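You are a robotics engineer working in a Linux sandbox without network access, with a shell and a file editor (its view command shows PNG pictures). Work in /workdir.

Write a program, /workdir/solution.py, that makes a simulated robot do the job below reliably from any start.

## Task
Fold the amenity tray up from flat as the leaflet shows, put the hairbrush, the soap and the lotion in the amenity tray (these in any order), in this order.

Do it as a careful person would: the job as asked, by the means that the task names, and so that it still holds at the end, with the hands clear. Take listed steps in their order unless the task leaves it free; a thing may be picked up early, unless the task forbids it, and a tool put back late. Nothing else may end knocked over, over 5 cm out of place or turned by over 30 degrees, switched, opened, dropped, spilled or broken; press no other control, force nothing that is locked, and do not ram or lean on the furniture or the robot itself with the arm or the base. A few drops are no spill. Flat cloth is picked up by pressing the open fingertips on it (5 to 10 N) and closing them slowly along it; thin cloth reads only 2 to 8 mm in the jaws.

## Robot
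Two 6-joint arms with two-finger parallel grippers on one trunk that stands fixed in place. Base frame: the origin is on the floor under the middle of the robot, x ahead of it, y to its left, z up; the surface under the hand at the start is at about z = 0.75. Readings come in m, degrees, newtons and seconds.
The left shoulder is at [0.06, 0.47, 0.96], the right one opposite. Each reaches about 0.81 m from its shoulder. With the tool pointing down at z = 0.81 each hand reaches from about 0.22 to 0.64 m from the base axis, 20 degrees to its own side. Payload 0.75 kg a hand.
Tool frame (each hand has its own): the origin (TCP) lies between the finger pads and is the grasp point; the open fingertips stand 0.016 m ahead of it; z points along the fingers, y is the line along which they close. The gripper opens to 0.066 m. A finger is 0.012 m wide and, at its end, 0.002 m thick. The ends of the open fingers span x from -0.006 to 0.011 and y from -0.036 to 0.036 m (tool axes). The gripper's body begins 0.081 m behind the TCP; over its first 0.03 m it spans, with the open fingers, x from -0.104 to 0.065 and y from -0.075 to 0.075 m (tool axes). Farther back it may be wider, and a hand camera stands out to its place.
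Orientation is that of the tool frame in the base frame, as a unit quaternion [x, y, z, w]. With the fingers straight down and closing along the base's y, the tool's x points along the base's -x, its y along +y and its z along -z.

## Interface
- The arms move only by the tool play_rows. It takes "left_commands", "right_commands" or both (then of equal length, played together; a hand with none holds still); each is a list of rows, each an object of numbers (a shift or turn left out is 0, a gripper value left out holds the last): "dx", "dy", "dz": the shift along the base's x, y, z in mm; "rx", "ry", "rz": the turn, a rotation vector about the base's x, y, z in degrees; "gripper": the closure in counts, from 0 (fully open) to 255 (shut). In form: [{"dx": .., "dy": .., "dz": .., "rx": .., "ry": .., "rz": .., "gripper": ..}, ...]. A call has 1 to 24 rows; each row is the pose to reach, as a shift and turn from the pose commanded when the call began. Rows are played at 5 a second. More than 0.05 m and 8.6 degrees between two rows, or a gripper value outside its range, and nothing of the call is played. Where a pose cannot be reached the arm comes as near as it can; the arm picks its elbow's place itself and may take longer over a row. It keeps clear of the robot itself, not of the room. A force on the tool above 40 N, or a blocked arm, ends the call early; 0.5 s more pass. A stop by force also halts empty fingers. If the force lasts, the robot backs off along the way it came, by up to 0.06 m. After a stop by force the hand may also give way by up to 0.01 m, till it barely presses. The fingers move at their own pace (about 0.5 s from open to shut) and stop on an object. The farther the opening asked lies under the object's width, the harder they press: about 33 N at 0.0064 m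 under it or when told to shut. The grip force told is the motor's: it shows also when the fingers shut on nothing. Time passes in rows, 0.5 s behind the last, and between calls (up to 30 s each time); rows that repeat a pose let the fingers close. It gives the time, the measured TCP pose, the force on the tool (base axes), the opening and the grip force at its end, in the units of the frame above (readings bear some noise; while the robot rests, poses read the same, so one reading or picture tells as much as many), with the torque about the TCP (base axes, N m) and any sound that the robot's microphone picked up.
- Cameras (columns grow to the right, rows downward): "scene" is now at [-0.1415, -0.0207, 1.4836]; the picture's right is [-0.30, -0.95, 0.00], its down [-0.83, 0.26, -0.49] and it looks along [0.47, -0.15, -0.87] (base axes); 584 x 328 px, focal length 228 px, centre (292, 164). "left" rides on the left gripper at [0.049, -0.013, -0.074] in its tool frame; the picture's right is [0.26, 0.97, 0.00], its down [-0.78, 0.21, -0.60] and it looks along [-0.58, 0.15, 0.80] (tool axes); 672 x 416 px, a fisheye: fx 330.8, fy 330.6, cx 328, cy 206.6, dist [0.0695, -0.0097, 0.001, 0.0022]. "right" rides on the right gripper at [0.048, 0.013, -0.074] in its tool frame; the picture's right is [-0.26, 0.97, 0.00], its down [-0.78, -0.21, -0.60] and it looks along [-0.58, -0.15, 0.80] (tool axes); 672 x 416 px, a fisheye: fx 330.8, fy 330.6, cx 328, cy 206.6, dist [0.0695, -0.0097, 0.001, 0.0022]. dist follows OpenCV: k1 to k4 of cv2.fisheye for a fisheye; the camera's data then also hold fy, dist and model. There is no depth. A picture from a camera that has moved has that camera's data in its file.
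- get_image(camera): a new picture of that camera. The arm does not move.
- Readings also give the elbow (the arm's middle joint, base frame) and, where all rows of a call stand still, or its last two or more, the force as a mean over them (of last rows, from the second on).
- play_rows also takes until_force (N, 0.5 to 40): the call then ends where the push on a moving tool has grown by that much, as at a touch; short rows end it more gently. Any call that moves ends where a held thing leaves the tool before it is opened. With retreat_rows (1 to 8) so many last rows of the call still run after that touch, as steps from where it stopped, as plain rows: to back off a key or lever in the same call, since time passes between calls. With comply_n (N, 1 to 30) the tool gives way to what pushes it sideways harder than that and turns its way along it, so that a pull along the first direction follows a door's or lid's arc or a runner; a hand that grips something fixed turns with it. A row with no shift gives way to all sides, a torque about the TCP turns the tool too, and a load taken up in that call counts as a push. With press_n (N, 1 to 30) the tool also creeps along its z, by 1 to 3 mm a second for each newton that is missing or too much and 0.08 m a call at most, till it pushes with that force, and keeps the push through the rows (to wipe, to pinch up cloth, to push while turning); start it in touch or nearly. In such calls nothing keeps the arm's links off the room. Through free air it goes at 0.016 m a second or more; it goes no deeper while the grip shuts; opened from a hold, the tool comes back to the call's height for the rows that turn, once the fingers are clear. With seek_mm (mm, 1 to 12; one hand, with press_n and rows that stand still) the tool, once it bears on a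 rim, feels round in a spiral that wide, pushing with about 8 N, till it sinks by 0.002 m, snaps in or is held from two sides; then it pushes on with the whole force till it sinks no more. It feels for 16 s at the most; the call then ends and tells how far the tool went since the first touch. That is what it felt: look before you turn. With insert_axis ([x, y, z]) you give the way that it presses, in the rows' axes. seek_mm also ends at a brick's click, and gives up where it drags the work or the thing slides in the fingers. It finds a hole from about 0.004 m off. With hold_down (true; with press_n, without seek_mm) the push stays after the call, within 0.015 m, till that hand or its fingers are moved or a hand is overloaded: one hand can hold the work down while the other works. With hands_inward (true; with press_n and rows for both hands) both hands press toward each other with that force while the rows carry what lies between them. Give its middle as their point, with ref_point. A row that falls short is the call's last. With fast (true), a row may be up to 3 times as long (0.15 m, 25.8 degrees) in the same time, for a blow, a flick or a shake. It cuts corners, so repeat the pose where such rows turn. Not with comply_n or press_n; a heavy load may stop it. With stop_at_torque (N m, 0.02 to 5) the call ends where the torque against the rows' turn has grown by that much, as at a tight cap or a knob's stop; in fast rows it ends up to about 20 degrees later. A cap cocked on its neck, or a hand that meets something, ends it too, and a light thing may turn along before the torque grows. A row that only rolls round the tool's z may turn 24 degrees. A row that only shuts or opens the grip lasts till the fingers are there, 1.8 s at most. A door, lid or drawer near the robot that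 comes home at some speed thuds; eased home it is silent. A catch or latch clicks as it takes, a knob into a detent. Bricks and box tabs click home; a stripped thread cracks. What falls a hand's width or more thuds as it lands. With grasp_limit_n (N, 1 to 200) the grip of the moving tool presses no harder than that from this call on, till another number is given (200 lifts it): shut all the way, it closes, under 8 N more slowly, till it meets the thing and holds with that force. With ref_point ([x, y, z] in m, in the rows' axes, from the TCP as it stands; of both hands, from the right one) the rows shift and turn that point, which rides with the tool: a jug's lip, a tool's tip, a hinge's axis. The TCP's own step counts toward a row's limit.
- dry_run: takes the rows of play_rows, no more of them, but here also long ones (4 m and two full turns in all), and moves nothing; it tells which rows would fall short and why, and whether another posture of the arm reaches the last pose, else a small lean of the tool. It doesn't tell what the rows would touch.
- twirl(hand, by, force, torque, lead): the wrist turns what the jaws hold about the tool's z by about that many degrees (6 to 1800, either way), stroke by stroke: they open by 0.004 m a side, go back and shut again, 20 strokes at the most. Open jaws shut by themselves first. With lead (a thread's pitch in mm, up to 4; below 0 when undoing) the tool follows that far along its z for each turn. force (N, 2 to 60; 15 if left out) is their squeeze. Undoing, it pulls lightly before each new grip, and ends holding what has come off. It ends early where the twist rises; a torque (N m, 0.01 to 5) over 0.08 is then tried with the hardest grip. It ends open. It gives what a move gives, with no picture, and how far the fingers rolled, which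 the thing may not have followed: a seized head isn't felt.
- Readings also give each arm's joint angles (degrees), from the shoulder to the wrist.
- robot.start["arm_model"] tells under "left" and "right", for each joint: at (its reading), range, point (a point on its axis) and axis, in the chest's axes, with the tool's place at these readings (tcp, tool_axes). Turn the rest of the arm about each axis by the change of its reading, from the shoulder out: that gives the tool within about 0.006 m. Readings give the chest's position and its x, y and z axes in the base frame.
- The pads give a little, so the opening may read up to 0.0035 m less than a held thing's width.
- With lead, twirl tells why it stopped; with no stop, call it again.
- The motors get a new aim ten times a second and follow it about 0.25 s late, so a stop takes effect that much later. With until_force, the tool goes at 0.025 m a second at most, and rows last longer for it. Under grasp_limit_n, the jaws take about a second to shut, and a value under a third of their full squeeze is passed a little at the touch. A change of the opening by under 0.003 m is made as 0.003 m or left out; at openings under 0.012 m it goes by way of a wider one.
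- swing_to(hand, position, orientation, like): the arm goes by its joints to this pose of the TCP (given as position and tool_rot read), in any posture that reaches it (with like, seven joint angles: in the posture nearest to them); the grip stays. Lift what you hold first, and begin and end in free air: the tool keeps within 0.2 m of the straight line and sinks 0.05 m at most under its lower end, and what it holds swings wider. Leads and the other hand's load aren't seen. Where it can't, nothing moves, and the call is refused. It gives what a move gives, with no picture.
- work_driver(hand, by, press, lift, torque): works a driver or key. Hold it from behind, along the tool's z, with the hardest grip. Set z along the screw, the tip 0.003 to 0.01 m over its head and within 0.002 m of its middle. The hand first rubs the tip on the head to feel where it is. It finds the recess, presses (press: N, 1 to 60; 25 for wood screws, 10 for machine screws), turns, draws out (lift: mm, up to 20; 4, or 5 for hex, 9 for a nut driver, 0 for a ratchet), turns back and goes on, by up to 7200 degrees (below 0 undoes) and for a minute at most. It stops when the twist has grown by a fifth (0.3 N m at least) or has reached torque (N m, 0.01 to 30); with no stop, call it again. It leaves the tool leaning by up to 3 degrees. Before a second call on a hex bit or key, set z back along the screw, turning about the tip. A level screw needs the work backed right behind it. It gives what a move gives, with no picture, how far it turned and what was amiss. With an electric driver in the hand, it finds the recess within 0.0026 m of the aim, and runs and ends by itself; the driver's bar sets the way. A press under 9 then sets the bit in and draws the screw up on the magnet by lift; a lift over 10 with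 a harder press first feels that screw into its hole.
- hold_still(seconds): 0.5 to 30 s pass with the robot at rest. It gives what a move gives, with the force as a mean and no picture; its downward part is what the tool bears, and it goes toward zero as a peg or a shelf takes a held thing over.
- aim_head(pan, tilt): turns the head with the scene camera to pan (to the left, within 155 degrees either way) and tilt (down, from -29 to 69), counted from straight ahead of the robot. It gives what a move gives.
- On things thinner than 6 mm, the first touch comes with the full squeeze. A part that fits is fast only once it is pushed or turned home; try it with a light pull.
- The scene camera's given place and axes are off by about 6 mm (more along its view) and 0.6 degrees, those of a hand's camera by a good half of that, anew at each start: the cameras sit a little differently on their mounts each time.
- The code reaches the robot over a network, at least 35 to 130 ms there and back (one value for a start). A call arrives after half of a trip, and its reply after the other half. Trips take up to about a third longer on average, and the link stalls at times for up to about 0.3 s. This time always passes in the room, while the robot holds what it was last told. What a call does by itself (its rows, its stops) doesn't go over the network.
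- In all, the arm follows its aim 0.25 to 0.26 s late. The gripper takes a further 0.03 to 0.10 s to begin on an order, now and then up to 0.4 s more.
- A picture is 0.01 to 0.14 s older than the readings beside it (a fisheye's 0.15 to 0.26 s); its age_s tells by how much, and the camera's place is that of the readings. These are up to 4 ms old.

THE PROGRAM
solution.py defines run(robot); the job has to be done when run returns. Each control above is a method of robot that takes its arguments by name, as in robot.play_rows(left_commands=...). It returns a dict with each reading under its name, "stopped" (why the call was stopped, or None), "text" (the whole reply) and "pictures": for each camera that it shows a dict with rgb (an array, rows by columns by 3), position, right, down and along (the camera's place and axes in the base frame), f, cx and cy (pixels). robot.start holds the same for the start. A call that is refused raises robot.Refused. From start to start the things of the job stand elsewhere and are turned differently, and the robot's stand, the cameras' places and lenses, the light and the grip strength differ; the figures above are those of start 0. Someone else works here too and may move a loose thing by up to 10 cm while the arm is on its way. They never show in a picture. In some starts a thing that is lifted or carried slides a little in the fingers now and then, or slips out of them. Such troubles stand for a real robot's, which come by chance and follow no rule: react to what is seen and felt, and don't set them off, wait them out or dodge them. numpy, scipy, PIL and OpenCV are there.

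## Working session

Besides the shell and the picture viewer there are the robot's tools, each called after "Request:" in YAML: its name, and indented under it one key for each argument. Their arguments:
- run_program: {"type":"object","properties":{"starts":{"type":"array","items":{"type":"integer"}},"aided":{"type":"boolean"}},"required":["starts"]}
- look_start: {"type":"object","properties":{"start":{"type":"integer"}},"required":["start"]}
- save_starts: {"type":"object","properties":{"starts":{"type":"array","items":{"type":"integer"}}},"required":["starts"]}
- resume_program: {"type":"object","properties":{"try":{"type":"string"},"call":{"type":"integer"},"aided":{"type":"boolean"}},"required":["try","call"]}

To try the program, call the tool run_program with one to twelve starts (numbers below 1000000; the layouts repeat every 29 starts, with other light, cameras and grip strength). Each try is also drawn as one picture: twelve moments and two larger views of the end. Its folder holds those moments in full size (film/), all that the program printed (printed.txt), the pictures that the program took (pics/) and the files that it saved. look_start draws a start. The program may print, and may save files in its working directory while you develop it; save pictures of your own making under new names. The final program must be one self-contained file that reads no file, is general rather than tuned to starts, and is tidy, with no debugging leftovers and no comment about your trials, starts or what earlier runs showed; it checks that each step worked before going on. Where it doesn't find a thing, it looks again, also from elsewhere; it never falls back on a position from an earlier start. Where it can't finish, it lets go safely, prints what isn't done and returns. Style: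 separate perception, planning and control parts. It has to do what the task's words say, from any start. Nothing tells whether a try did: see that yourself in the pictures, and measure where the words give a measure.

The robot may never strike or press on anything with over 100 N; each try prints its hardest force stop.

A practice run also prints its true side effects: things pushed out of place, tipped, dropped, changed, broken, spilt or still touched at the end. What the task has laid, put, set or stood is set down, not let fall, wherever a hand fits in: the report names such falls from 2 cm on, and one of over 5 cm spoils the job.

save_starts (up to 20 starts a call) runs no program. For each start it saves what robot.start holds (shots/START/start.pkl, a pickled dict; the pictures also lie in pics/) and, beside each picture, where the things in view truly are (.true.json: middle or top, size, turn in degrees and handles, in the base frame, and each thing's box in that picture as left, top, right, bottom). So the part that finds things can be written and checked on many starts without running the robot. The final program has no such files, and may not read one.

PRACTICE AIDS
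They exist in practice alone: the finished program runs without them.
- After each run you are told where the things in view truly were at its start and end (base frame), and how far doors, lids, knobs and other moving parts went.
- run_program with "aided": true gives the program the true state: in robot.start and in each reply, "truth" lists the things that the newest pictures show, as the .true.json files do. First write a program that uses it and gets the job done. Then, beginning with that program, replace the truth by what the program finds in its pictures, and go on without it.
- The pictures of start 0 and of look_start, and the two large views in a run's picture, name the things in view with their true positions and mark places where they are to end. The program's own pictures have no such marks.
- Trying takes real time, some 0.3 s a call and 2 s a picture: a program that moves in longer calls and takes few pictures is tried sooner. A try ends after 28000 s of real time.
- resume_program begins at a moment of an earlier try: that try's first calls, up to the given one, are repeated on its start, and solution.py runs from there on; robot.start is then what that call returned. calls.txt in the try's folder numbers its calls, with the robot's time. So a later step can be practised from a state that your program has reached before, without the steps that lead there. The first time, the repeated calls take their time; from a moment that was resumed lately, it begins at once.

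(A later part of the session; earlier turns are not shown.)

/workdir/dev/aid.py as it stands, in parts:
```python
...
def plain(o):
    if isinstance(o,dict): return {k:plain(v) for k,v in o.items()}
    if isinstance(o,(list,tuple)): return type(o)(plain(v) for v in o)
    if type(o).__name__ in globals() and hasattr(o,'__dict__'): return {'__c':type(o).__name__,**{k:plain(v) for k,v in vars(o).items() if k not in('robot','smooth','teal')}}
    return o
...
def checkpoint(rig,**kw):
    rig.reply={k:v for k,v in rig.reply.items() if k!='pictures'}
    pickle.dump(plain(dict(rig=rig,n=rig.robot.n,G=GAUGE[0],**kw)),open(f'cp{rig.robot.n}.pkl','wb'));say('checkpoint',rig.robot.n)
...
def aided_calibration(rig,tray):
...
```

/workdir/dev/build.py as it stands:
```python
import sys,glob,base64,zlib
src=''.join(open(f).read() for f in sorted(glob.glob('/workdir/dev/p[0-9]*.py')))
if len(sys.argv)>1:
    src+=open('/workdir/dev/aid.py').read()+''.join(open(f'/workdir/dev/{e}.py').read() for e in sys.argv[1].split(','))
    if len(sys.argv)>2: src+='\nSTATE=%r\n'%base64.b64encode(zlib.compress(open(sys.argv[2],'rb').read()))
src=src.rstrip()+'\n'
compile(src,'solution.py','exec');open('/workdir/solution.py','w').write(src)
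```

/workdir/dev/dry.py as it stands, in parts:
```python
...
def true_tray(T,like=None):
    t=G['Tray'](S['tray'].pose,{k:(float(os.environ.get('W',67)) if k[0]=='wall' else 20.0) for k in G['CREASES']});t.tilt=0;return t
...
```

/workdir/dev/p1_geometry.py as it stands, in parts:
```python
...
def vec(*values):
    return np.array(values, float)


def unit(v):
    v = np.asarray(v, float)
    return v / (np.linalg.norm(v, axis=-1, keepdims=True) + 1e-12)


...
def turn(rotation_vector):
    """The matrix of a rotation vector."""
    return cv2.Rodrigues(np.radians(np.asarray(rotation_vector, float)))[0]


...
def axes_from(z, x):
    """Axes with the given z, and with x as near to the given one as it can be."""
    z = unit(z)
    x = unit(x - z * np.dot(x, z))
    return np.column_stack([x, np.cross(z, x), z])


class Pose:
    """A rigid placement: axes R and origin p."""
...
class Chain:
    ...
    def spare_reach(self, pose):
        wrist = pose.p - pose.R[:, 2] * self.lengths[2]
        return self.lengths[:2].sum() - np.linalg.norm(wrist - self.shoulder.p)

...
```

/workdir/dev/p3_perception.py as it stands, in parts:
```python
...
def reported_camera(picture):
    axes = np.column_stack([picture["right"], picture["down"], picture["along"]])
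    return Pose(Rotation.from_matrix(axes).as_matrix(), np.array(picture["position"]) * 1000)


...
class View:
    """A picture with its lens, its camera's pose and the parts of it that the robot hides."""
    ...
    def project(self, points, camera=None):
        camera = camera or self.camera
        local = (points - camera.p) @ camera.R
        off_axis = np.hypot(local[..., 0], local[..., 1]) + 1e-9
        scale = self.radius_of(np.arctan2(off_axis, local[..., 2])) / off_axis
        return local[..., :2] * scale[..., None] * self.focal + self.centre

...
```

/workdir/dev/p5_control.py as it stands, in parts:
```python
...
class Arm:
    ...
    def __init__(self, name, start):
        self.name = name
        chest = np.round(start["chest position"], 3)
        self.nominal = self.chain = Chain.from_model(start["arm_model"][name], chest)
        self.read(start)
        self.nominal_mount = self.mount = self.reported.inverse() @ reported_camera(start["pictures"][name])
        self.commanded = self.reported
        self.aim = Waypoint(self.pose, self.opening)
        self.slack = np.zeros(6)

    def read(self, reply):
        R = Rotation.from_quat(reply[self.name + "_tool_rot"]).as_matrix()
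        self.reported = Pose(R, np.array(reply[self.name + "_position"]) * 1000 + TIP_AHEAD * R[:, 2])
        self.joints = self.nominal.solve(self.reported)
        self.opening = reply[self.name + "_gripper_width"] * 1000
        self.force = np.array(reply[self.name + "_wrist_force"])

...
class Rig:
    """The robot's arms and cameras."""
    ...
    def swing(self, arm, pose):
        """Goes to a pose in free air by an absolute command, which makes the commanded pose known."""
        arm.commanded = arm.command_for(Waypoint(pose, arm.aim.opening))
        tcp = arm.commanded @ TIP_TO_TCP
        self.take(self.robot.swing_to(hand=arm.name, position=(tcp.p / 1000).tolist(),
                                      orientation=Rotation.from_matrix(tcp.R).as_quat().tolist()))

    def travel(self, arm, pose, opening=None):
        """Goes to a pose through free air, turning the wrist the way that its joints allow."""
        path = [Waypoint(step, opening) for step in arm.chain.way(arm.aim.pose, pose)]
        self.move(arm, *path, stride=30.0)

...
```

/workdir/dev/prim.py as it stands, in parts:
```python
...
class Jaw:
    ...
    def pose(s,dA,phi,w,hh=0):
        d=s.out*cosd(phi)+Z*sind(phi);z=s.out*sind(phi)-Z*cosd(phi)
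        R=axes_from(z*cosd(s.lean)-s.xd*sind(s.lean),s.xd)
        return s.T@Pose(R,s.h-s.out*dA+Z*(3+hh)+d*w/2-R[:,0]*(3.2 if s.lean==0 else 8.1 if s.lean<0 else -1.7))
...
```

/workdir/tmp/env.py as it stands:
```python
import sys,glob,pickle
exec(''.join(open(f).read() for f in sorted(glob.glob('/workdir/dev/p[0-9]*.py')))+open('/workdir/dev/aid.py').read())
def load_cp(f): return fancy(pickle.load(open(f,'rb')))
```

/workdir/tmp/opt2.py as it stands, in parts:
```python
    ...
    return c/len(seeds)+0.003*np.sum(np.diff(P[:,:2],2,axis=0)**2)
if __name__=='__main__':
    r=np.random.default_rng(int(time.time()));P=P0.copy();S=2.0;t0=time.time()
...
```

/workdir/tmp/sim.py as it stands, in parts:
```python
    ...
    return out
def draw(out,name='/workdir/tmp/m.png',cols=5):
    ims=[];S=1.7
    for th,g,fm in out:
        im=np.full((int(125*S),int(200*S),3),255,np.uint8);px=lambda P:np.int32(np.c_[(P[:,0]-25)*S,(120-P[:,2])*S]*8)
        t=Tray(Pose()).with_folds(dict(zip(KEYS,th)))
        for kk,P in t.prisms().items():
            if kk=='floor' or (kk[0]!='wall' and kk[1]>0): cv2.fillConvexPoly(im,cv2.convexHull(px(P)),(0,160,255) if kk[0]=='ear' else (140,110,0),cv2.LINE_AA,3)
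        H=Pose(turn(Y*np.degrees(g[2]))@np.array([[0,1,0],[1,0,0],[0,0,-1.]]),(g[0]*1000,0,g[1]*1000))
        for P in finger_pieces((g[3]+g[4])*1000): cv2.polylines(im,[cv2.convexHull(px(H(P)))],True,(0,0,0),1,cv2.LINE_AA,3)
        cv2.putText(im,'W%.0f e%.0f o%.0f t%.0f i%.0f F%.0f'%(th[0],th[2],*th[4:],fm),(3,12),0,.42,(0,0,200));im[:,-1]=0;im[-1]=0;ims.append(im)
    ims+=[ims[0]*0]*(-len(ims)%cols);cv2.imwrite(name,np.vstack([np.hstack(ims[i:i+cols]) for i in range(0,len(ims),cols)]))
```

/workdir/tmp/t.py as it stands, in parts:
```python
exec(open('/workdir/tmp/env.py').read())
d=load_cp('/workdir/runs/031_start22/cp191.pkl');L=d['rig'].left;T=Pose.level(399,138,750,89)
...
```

```bash
cd /workdir; python3 - <<'EOF'
import json,glob,numpy as np
for s in range(29):
    T={}
    for f in sorted(glob.glob(f'shots/{s}/pics/*.true.json')):
        d=json.load(open(f))
        for t in (d if isinstance(d,list) else d.get('things',d)): T[t['name']]=t
    g=lambda n:('%4.0f %4.0f %4.0f'%(T[n]['centre'][0]*1000,T[n]['centre'][1]*1000,T[n].get('yaw',0))) if n in T else '   -    -    -'
    c=np.array(T['amenity tray']['centre'][:2])*1000
    print('%2d'%s,g('amenity tray'),'d%3.0f'%np.hypot(*(c-(60,470))),'| board',g('toiletries board'),'| drw',g('left desk drawer')[:9],'|',[ (k,g(k)) for k in T if 'leaf' in k or 'card' in k or 'sheet' in k], len(T))
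print(T.keys())
EOF
```

```text
 0  470  234 -136 d473 | board  408 -283  112 | drw    -    - | [('folding leaflet', ' 635 -217  -89')] 16
 1  473   91   79 d561 | board  394 -341   -4 | drw    -    - | [('folding leaflet', ' 631 -361  -92')] 16
 2  399  109  -56 d495 | board  331 -281   90 | drw    -    - | [('folding leaflet', ' 545 -340  -90')] 16
 3  457  166  156 d500 | board  414 -245 -114 | drw    -    - | [('folding leaflet', ' 645 -240  -90')] 16
 4  341  205 -141 d386 | board  314 -202  103 | drw    -    - | [('folding leaflet', ' 522 -211  -89')] 16
 5  326  117 -100 d442 | board  357 -201  155 | drw    -    - | [] 16
 6  439  111  -41 d522 | board  314 -343  -84 | drw    -    - | [('folding leaflet', ' 540 -294  -90')] 16
 7  505   67   96 d600 | board  493 -327   97 | drw    -    - | [('folding leaflet', ' 745 -290  -90')] 16
 8  350  288  -91 d342 | board  318 -110  106 | drw    -    - | [('folding leaflet', ' 539 -222  -91')] 16
 9  525  177  -84 d550 | board  452 -196  171 | drw    -    - | [] 16
10  435   53   86 d561 | board  433 -260   -6 | drw    -    - | [] 16
11  324   33 -127 d511 | board    -    -    - | drw    -    - | [('folding leaflet', ' 545 -340  -90')] 16
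12  489   83  -82 d578 | board  455 -345 -105 | drw    -    - | [('folding leaflet', ' 664 -315  -91')] 16
13  521  185   14 d542 | board  446 -130   -1 | drw    -    - | [] 16
14  557  207 -120 d562 | board  471 -165   98 | drw    -    - | [] 16
15  552  193   84 d565 | board  457 -218 -107 | drw    -    - | [] 16
16  399  246   67 d406 | board  345 -124   93 | drw    -    - | [] 16
17  396  113   65 d490 | board  361 -218  -72 | drw    -    - | [('folding leaflet', ' 583 -287  -93')] 16
18  529  222  -86 d531 | board  453 -139   98 | drw    -    - | [] 16
19  511  139   82 d559 | board  468 -335  -11 | drw    -    - | [] 16
20  487  126  -75 d548 | board  496 -215    0 | drw    -    - | [] 16
21  550  228   22 d547 | board  441 -112  -56 | drw    -    - | [('folding leaflet', ' 680 -227  -89')] 16
22  337   13   85 d534 | board  346 -334 -116 | drw    -    - | [] 16
23  445  144  -90 d504 | board  373 -205  -66 | drw    -    - | [('folding leaflet', ' 595 -290  -90')] 16
24  463  127   79 d529 | board  426 -307 -105 | drw    -    - | [] 16
25  543  230 -110 d539 | board  464 -132 -119 | drw    -    - | [] 16
26  353   73   38 d493 | board    -    -    - | drw    -    - | [] 16
27  310  128  117 d424 | board    -    -    - | drw    -    - | [] 16
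28  442  222   82 d455 | board  407 -235  -25 | drw    -    - | [('folding leaflet', ' 645 -240  -90')] 16
dict_keys(['amenity tray', 'hairbrush', 'amenity tray inside', 'soap', 'lotion', 'toiletries board', 'amenity tray left back ear', 'amenity tray left inner wall', 'amenity tray back wall', 'amenity tray left outer wall', 'amenity tray left wall top', 'amenity tray left front ear', 'amenity tray front wall', 'amenity tray right back ear', 'folding leaflet', 'amenity tray right outer wall'])
```

```bash
cd /workdir; cat > tmp/top.py <<'EOF'
exec(open('/workdir/tmp/env.py').read())
def start(s): return pickle.load(open(f'/workdir/shots/{s}/start.pkl','rb'))
def topview(v,z=750,res=3,xr=(100,1000),yr=(-800,800)):
    xs=np.arange(xr[1],xr[0],-res);ys=np.arange(yr[1],yr[0],-res)
    P=np.stack(np.broadcast_arrays(xs[:,None],ys[None],float(z)),-1);px=v.project(P).astype(np.float32)
    im=cv2.remap(v.rgb,px[...,0],px[...,1],cv2.INTER_LINEAR)
    for x in range(200,1000,200): im[(xr[1]-x)//res,::4]=255
    for y in range(-600,800,200): im[::4,(yr[1]-y)//res]=255
    return im
if __name__=='__main__':
    ims=[]
    for s in map(int,sys.argv[1:]):
        p=start(s)['pictures']['scene'];v=View(p,reported_camera(p));im=topview(v).copy();cv2.putText(im,str(s),(5,20),0,0.7,(255,255,0),2);ims.append(im)
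    cv2.imwrite('/workdir/tmp/m.png',np.vstack([np.hstack(ims[i:i+3]) for i in range(0,len(ims),3)])[...,::-1])
EOF
python3 tmp/top.py 0 5 7 8 13 14 21 22 27
```

```text
(no output)
```

View /workdir/tmp/m.png

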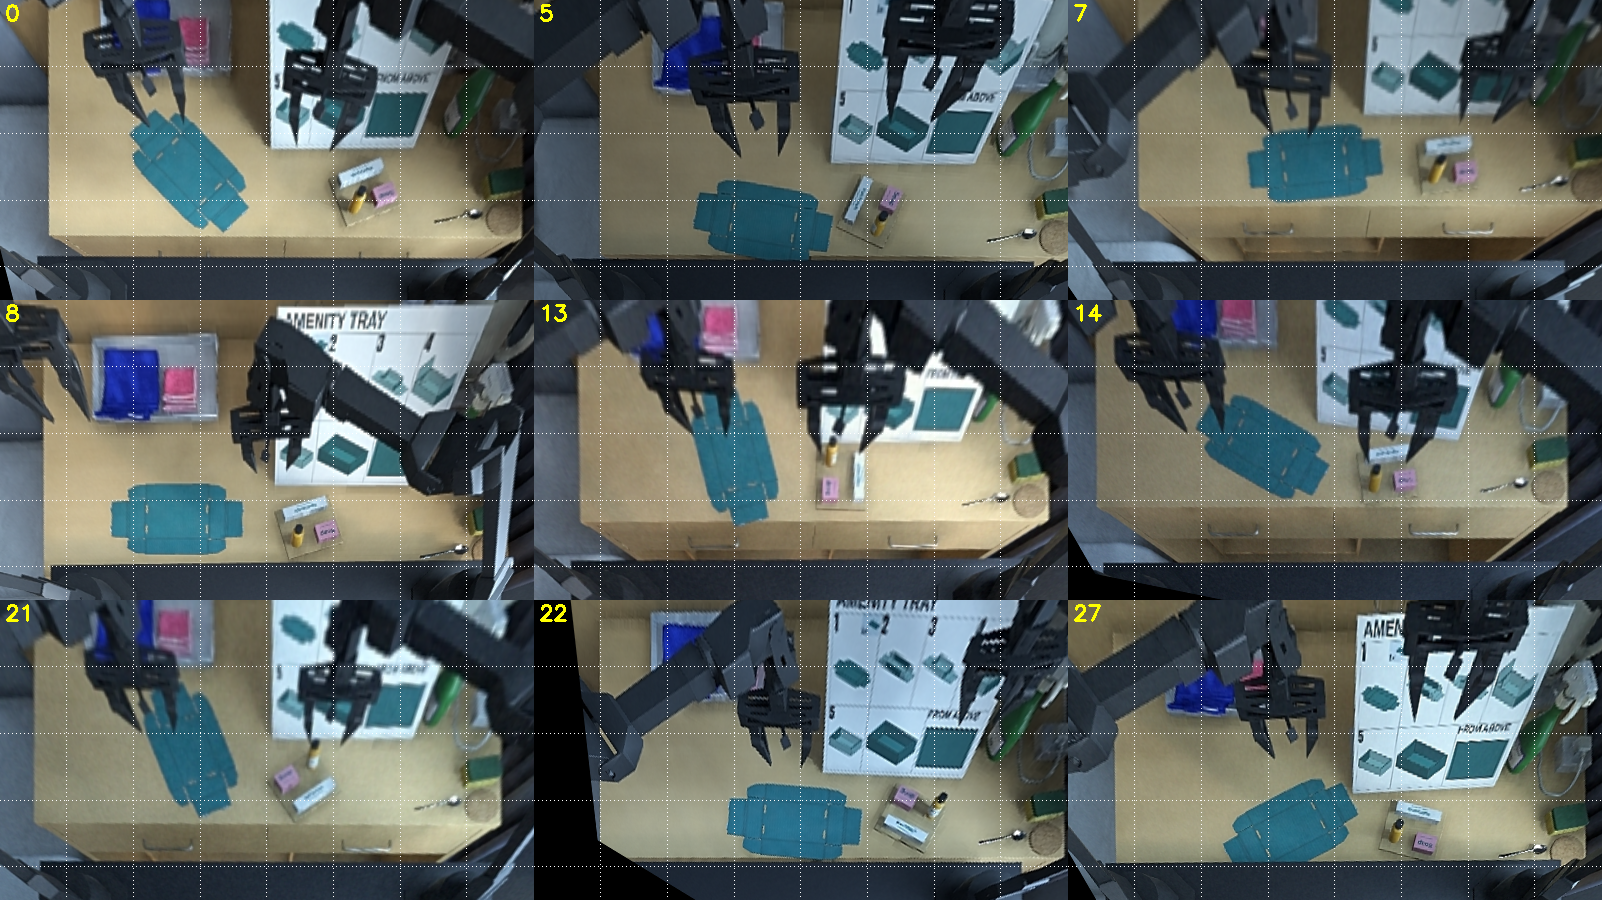

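```bash
cd /workdir
cat > dev/x34.py <<'EOF'
def keep(rig,cam,tag):
    r=rig.robot.get_image(camera=cam);p=r['pictures'][cam];a=getattr(rig,cam,None)
    VIEWS.append(dict(tag=tag,cam=cam,pic=p,truth=r.get('truth'),camera=plain(a.pose@a.mount) if a else None,tool=plain(a.pose) if a else None,opening=a.opening if a else None))
def experiment(robot):
    rig=Rig(robot);T0=dict(TRUTH)
    for arm,s in((rig.left,1),(rig.right,-1)):
        rig.swing(arm,Pose(axes_from(-Z,-X),(270,480*s,1010)))
    robot.aim_head(pan=0,tilt=55);keep(rig,'scene','survey');T=dict(TRUTH)
    tray=true_tray(T);tray=aided_calibration(rig,tray);checkpoint(rig,tray=tray)
    R=rig.right;c=np.array(T['toiletries board']['centre'])*1000;out=unit((c-R.chain.shoulder.p)*(1,1,0))
    for n,d,roll in (('toiletries board',230,0),('soap',150,50),('hairbrush',160,-40),('lotion',170,0)):
        c=np.array(T[n]['centre'])*1000
        for lean in range(0,40,5):
            Rm=axes_from(-Z+out*np.tan(np.radians(lean)),turn(Z*roll)@-out);p=Pose(Rm,c-Rm@unit(vec(-0.45,-0.13,0.9))*(d+50)-Rm@R.mount.p)
            if R.chain.spare_reach(p)>20:break
        rig.travel(R,p,66);keep(rig,'right',n)
EOF
python3 dev/build.py prim,x34
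```

```text
(no output)
```

Request:
run_program:
  starts: [7,13,21,27]
  aided: true

```text
start 7: the program ran to its end; ended at 68 s after 34 calls; force stops 0; side effects: none; picture: runs/055_start7/film.png
truly, at the start (base frame, m): amenity tray middle [0.505, 0.067, 0.751], turned 96.0 degrees; hairbrush middle [0.541, -0.322, 0.768], turned 97.0 degrees; amenity tray inside top [0.501, 0.066, 0.753], turned 96.0 degrees; soap middle [0.463, -0.371, 0.769], turned 97.0 degrees; lotion middle [0.452, -0.282, 0.795], turned 97.0 degrees; toiletries board middle [0.493, -0.327, 0.754], turned 97.0 degrees; amenity tray back wall middle [0.423, 0.058, 0.751], turned to -0.0 degrees (shut 90.0, open 0.0); amenity tray right back ear middle [0.412, 0.179, 0.751], turned to -0.0 degrees (shut 90.0, open 0.0); amenity tray left inner wall middle [0.523, -0.109, 0.751], turned to -0.0 degrees (shut 90.0, open 0.0); amenity tray left back ear middle [0.436, -0.061, 0.751], turned to 0.0 degrees (shut 90.0, open 0.0); amenity tray right outer wall middle [0.493, 0.189, 0.751], turned to 0.0 degrees (shut 90.0, open 0.0); amenity tray left wall top middle [0.52, -0.082, 0.751], turned to -0.0 degrees (shut 90.0, open 0.0); amenity tray right wall top middle [0.49, 0.216, 0.751], turned to -0.0 degrees (shut 90.0, open 0.0); amenity tray right inner wall middle [0.488, 0.243, 0.751], turned to -0.0 degrees (shut 90.0, open 0.0); amenity tray left outer wall middle [0.518, -0.055, 0.751], turned to 0.0 degrees (shut 90.0, open 0.0); folding leaflet middle [0.745, -0.29, 0.883], turned -90.0 degrees
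truly, at the end (base frame, m): amenity tray middle [0.505, 0.067, 0.751], turned 96.0 degrees; hairbrush middle [0.541, -0.322, 0.768], turned 97.0 degrees; amenity tray inside top [0.501, 0.066, 0.753], turned 96.0 degrees; soap middle [0.463, -0.371, 0.769], turned 97.0 degrees; lotion middle [0.452, -0.282, 0.795], turned 97.0 degrees; amenity tray right back ear middle [0.412, 0.179, 0.751], turned to -0.0 degrees (shut 90.0, open 0.0); amenity tray right inner wall middle [0.488, 0.243, 0.751], turned to -0.0 degrees (shut 90.0, open 0.0); amenity tray right wall top middle [0.49, 0.216, 0.751], turned to -0.0 degrees (shut 90.0, open 0.0); amenity tray right outer wall middle [0.493, 0.189, 0.751], turned to 0.0 degrees (shut 90.0, open 0.0); toiletries board middle [0.493, -0.327, 0.754], turned 97.0 degrees; amenity tray back wall middle [0.423, 0.058, 0.751], turned to -0.0 degrees (shut 90.0, open 0.0); amenity tray left back ear middle [0.436, -0.061, 0.751], turned to 0.0 degrees (shut 90.0, open 0.0); amenity tray left inner wall middle [0.523, -0.109, 0.751], turned to -0.0 degrees (shut 90.0, open 0.0); amenity tray left wall top middle [0.52, -0.082, 0.751], turned to -0.0 degrees (shut 90.0, open 0.0); amenity tray right front ear middle [0.575, 0.195, 0.751], turned to 0.0 degrees (shut 90.0, open 0.0); amenity tray left outer wall middle [0.518, -0.055, 0.751], turned to 0.0 degrees (shut 90.0, open 0.0)
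truly, parts that move: amenity tray back wall turns from 90 (shut) to 0 (open) degrees: -0 at the start, -0 to -0 on the way, -0 at the end; amenity tray right back ear turns from 90 (shut) to 0 (open) degrees: -0 at the start, -0 to -0 on the way, -0 at the end; amenity tray left inner wall turns from 90 (shut) to 0 (open) degrees: -0 at the start, -0 to -0 on the way, -0 at the end; amenity tray left back ear turns from 90 (shut) to 0 (open) degrees: 0 at the start, 0 to 0 on the way, 0 at the end; amenity tray right outer wall turns from 90 (shut) to 0 (open) degrees: 0 at the start, 0 to 0 on the way, 0 at the end; amenity tray left wall top turns from 90 (shut) to 0 (open) degrees: -0 at the start, -0 to -0 on the way, -0 at the end; amenity tray right wall top turns from 90 (shut) to 0 (open) degrees: -0 at the start, -0 to -0 on the way, -0 at the end; amenity tray right inner wall turns from 90 (shut) to 0 (open) degrees: -0 at the start, -0 to -0 on the way, -0 at the end
solution.py:381: RuntimeWarning: invalid value encountered in cast
  cv2.fillConvexPoly(mask, cv2.convexHull(np.round(pixels * 8).astype(np.int32)), 1, shift=3)

start 13: the program ran to its end; ended at 69 s after 34 calls; force stops 0; side effects: none; picture: runs/055_start13/film.png
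truly, at the start (base frame, m): amenity tray middle [0.521, 0.185, 0.751], turned 14.0 degrees; hairbrush middle [0.445, -0.178, 0.768], turned -1.0 degrees; amenity tray inside top [0.52, 0.189, 0.753], turned 14.0 degrees; soap middle [0.407, -0.094, 0.769], turned -1.0 degrees; lotion middle [0.497, -0.096, 0.795], turned -1.0 degrees; amenity tray left wall top middle [0.375, 0.15, 0.751], turned to -0.0 degrees (shut 90.0, open 0.0); amenity tray left outer wall middle [0.402, 0.157, 0.751], turned to 0.0 degrees (shut 90.0, open 0.0); amenity tray left inner wall middle [0.349, 0.144, 0.751], turned to -0.0 degrees (shut 90.0, open 0.0); amenity tray left back ear middle [0.385, 0.237, 0.751], turned to 0.0 degrees (shut 90.0, open 0.0); amenity tray left front ear middle [0.423, 0.078, 0.751], turned to -0.0 degrees (shut 90.0, open 0.0); amenity tray back wall middle [0.501, 0.266, 0.751], turned to -0.0 degrees (shut 90.0, open 0.0); amenity tray front wall middle [0.541, 0.105, 0.751], turned to -0.0 degrees (shut 90.0, open 0.0); toiletries board middle [0.446, -0.13, 0.754], turned -1.0 degrees; amenity tray right outer wall middle [0.64, 0.214, 0.751], turned to 0.0 degrees (shut 90.0, open 0.0); amenity tray right back ear middle [0.619, 0.293, 0.751], turned to -0.0 degrees (shut 90.0, open 0.0); amenity tray right front ear middle [0.657, 0.134, 0.751], turned to 0.0 degrees (shut 90.0, open 0.0)
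truly, at the end (base frame, m): amenity tray middle [0.521, 0.185, 0.751], turned 14.0 degrees; hairbrush middle [0.445, -0.178, 0.768], turned -1.0 degrees; amenity tray inside top [0.52, 0.189, 0.753], turned 14.0 degrees; soap middle [0.407, -0.094, 0.769], turned -1.0 degrees; lotion middle [0.497, -0.096, 0.795], turned -1.0 degrees; amenity tray left back ear middle [0.385, 0.237, 0.751], turned to 0.0 degrees (shut 90.0, open 0.0); amenity tray left inner wall middle [0.349, 0.144, 0.751], turned to -0.0 degrees (shut 90.0, open 0.0); amenity tray left wall top middle [0.375, 0.15, 0.751], turned to -0.0 degrees (shut 90.0, open 0.0); amenity tray left outer wall middle [0.402, 0.157, 0.751], turned to 0.0 degrees (shut 90.0, open 0.0); toiletries board middle [0.446, -0.13, 0.754], turned -1.0 degrees; amenity tray back wall middle [0.501, 0.266, 0.751], turned to -0.0 degrees (shut 90.0, open 0.0); amenity tray left front ear middle [0.423, 0.078, 0.751], turned to -0.0 degrees (shut 90.0, open 0.0); amenity tray front wall middle [0.541, 0.105, 0.751], turned to -0.0 degrees (shut 90.0, open 0.0); folding leaflet middle [0.659, -0.277, 0.883], turned -90.0 degrees; amenity tray right back ear middle [0.619, 0.293, 0.751], turned to -0.0 degrees (shut 90.0, open 0.0); teaspoon middle [0.385, -0.56, 0.757], turned -82.0 degrees
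truly, parts that move: amenity tray left wall top turns from 90 (shut) to 0 (open) degrees: -0 at the start, -0 to -0 on the way, -0 at the end; amenity tray left outer wall turns from 90 (shut) to 0 (open) degrees: 0 at the start, 0 to 0 on the way, 0 at the end; amenity tray left inner wall turns from 90 (shut) to 0 (open) degrees: -0 at the start, -0 to -0 on the way, -0 at the end; amenity tray left back ear turns from 90 (shut) to 0 (open) degrees: 0 at the start, 0 to 0 on the way, 0 at the end; amenity tray left front ear turns from 90 (shut) to 0 (open) degrees: -0 at the start, -0 to -0 on the way, -0 at the end; amenity tray back wall turns from 90 (shut) to 0 (open) degrees: -0 at the start, -0 to -0 on the way, -0 at the end; amenity tray front wall turns from 90 (shut) to 0 (open) degrees: -0 at the start, -0 to -0 on the way, -0 at the end; amenity tray right outer wall turns from 90 (shut) to 0 (open) degrees: 0 at the start, 0 to 0 on the way, 0 at the end
solution.py:381: RuntimeWarning: invalid value encountered in cast
  cv2.fillConvexPoly(mask, cv2.convexHull(np.round(pixels * 8).astype(np.int32)), 1, shift=3)

start 21: the program ran to its end; ended at 41 s after 21 calls; force stops 0; side effects: none; picture: runs/055_start21/film.png
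truly, at the start (base frame, m): amenity tray middle [0.55, 0.228, 0.751], turned 22.0 degrees; hairbrush middle [0.401, -0.139, 0.768], turned -56.0 degrees; amenity tray inside top [0.549, 0.231, 0.753], turned 22.0 degrees; soap middle [0.447, -0.059, 0.769], turned -56.0 degrees; lotion middle [0.498, -0.133, 0.795], turned -56.0 degrees; toiletries board middle [0.441, -0.112, 0.754], turned -56.0 degrees; amenity tray left back ear middle [0.408, 0.258, 0.751], turned to 0.0 degrees (shut 90.0, open 0.0); amenity tray left wall top middle [0.411, 0.171, 0.751], turned to -0.0 degrees (shut 90.0, open 0.0); amenity tray left outer wall middle [0.437, 0.182, 0.751], turned to 0.0 degrees (shut 90.0, open 0.0); amenity tray left inner wall middle [0.386, 0.161, 0.751], turned to -0.0 degrees (shut 90.0, open 0.0); amenity tray left front ear middle [0.469, 0.107, 0.751], turned to -0.0 degrees (shut 90.0, open 0.0); amenity tray back wall middle [0.519, 0.305, 0.751], turned to -0.0 degrees (shut 90.0, open 0.0); amenity tray front wall middle [0.581, 0.15, 0.751], turned to -0.0 degrees (shut 90.0, open 0.0); folding leaflet middle [0.68, -0.227, 0.883], turned -89.0 degrees; amenity tray right back ear middle [0.631, 0.349, 0.751], turned to -0.0 degrees (shut 90.0, open 0.0); amenity tray right outer wall middle [0.664, 0.273, 0.751], turned to 0.0 degrees (shut 90.0, open 0.0)
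truly, at the end (base frame, m): amenity tray middle [0.55, 0.228, 0.751], turned 22.0 degrees; hairbrush middle [0.401, -0.139, 0.768], turned -56.0 degrees; amenity tray inside top [0.549, 0.231, 0.753], turned 22.0 degrees; soap middle [0.447, -0.059, 0.769], turned -56.0 degrees; lotion middle [0.498, -0.133, 0.795], turned -56.0 degrees; amenity tray left back ear middle [0.408, 0.258, 0.751], turned to 0.0 degrees (shut 90.0, open 0.0); amenity tray left inner wall middle [0.386, 0.161, 0.751], turned to -0.0 degrees (shut 90.0, open 0.0); amenity tray left wall top middle [0.411, 0.171, 0.751], turned to -0.0 degrees (shut 90.0, open 0.0); amenity tray left outer wall middle [0.437, 0.182, 0.751], turned to 0.0 degrees (shut 90.0, open 0.0); amenity tray left front ear middle [0.469, 0.107, 0.751], turned to -0.0 degrees (shut 90.0, open 0.0); amenity tray back wall middle [0.519, 0.305, 0.751], turned to -0.0 degrees (shut 90.0, open 0.0); teaspoon middle [0.385, -0.51, 0.757], turned -82.0 degrees; toiletries board middle [0.441, -0.112, 0.754], turned -56.0 degrees; amenity tray front wall middle [0.581, 0.15, 0.751], turned to -0.0 degrees (shut 90.0, open 0.0); surface spray bottle trigger middle [0.62, -0.495, 0.93], turned to -0.0 degrees (shut 0.0, open 20.0); amenity tray right back ear middle [0.631, 0.349, 0.751], turned to -0.0 degrees (shut 90.0, open 0.0)
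truly, parts that move: amenity tray left back ear turns from 90 (shut) to 0 (open) degrees: 0 at the start, 0 to 0 on the way, 0 at the end; amenity tray left wall top turns from 90 (shut) to 0 (open) degrees: -0 at the start, -0 to -0 on the way, -0 at the end; amenity tray left outer wall turns from 90 (shut) to 0 (open) degrees: 0 at the start, 0 to 0 on the way, 0 at the end; amenity tray left inner wall turns from 90 (shut) to 0 (open) degrees: -0 at the start, -0 to -0 on the way, -0 at the end; amenity tray left front ear turns from 90 (shut) to 0 (open) degrees: -0 at the start, -0 to -0 on the way, -0 at the end; amenity tray back wall turns from 90 (shut) to 0 (open) degrees: -0 at the start, -0 to -0 on the way, -0 at the end; amenity tray front wall turns from 90 (shut) to 0 (open) degrees: -0 at the start, -0 to -0 on the way, -0 at the end; amenity tray right back ear turns from 90 (shut) to 0 (open) degrees: -0 at the start, -0 to -0 on the way, -0 at the end
solution.py:381: RuntimeWarning: invalid value encountered in cast
  cv2.fillConvexPoly(mask, cv2.convexHull(np.round(pixels * 8).astype(np.int32)), 1, shift=3)

start 27: the program ran to its end; ended at 73 s after 35 calls; force stops 0; side effects: none; picture: runs/055_start27/film.png
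truly, at the start (base frame, m): amenity tray middle [0.31, 0.128, 0.751], turned 117.0 degrees; hairbrush middle [0.346, -0.247, 0.768], turned 75.0 degrees; amenity tray inside top [0.307, 0.126, 0.753], turned 117.0 degrees; soap middle [0.255, -0.264, 0.769], turned 75.0 degrees; lotion middle [0.279, -0.177, 0.795], turned 75.0 degrees; amenity tray left outer wall middle [0.366, 0.018, 0.751], turned to 0.0 degrees (shut 90.0, open 0.0); amenity tray front wall middle [0.385, 0.165, 0.751], turned to -0.0 degrees (shut 90.0, open 0.0); amenity tray left wall top middle [0.378, -0.006, 0.751], turned to -0.0 degrees (shut 90.0, open 0.0); amenity tray left front ear middle [0.438, 0.057, 0.751], turned to -0.0 degrees (shut 90.0, open 0.0); amenity tray back wall middle [0.236, 0.09, 0.751], turned to -0.0 degrees (shut 90.0, open 0.0); amenity tray left back ear middle [0.292, -0.017, 0.751], turned to 0.0 degrees (shut 90.0, open 0.0); amenity tray left inner wall middle [0.39, -0.03, 0.751], turned to -0.0 degrees (shut 90.0, open 0.0); amenity tray right outer wall middle [0.255, 0.237, 0.751], turned to 0.0 degrees (shut 90.0, open 0.0); amenity tray right front ear middle [0.329, 0.272, 0.751], turned to 0.0 degrees (shut 90.0, open 0.0); amenity tray right back ear middle [0.183, 0.199, 0.751], turned to -0.0 degrees (shut 90.0, open 0.0); amenity tray right wall top middle [0.243, 0.262, 0.751], turned to -0.0 degrees (shut 90.0, open 0.0)
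truly, at the end (base frame, m): amenity tray middle [0.31, 0.128, 0.751], turned 117.0 degrees; hairbrush middle [0.346, -0.247, 0.768], turned 75.0 degrees; amenity tray inside top [0.307, 0.126, 0.753], turned 117.0 degrees; soap middle [0.255, -0.264, 0.769], turned 75.0 degrees; lotion middle [0.279, -0.177, 0.795], turned 75.0 degrees; toiletries board middle [0.299, -0.234, 0.754], turned 75.0 degrees; amenity tray right outer wall middle [0.255, 0.237, 0.751], turned to 0.0 degrees (shut 90.0, open 0.0); amenity tray right front ear middle [0.329, 0.272, 0.751], turned to 0.0 degrees (shut 90.0, open 0.0); amenity tray right wall top middle [0.243, 0.262, 0.751], turned to -0.0 degrees (shut 90.0, open 0.0); amenity tray right inner wall middle [0.231, 0.286, 0.751], turned to -0.0 degrees (shut 90.0, open 0.0); amenity tray right back ear middle [0.183, 0.199, 0.751], turned to -0.0 degrees (shut 90.0, open 0.0); amenity tray front wall middle [0.385, 0.165, 0.751], turned to -0.0 degrees (shut 90.0, open 0.0); folding leaflet middle [0.519, -0.264, 0.883], turned -88.0 degrees; amenity tray back wall middle [0.236, 0.09, 0.751], turned to -0.0 degrees (shut 90.0, open 0.0); amenity tray left front ear middle [0.438, 0.057, 0.751], turned to -0.0 degrees (shut 90.0, open 0.0); amenity tray left back ear middle [0.292, -0.017, 0.751], turned to 0.0 degrees (shut 90.0, open 0.0)
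truly, parts that move: amenity tray left outer wall turns from 90 (shut) to 0 (open) degrees: 0 at the start, 0 to 0 on the way, 0 at the end; amenity tray front wall turns from 90 (shut) to 0 (open) degrees: -0 at the start, -0 to -0 on the way, -0 at the end; amenity tray left wall top turns from 90 (shut) to 0 (open) degrees: -0 at the start, -0 to -0 on the way, -0 at the end; amenity tray left front ear turns from 90 (shut) to 0 (open) degrees: -0 at the start, -0 to -0 on the way, -0 at the end; amenity tray back wall turns from 90 (shut) to 0 (open) degrees: -0 at the start, -0 to -0 on the way, -0 at the end; amenity tray left back ear turns from 90 (shut) to 0 (open) degrees: 0 at the start, 0 to 0 on the way, 0 at the end; amenity tray left inner wall turns from 90 (shut) to 0 (open) degrees: -0 at the start, -0 to -0 on the way, -0 at the end; amenity tray right outer wall turns from 90 (shut) to 0 (open) degrees: 0 at the start, 0 to 0 on the way, 0 at the end
solution.py:381: RuntimeWarning: invalid value encountered in cast
  cv2.fillConvexPoly(mask, cv2.convexHull(np.round(pixels * 8).astype(np.int32)), 1, shift=3)
```

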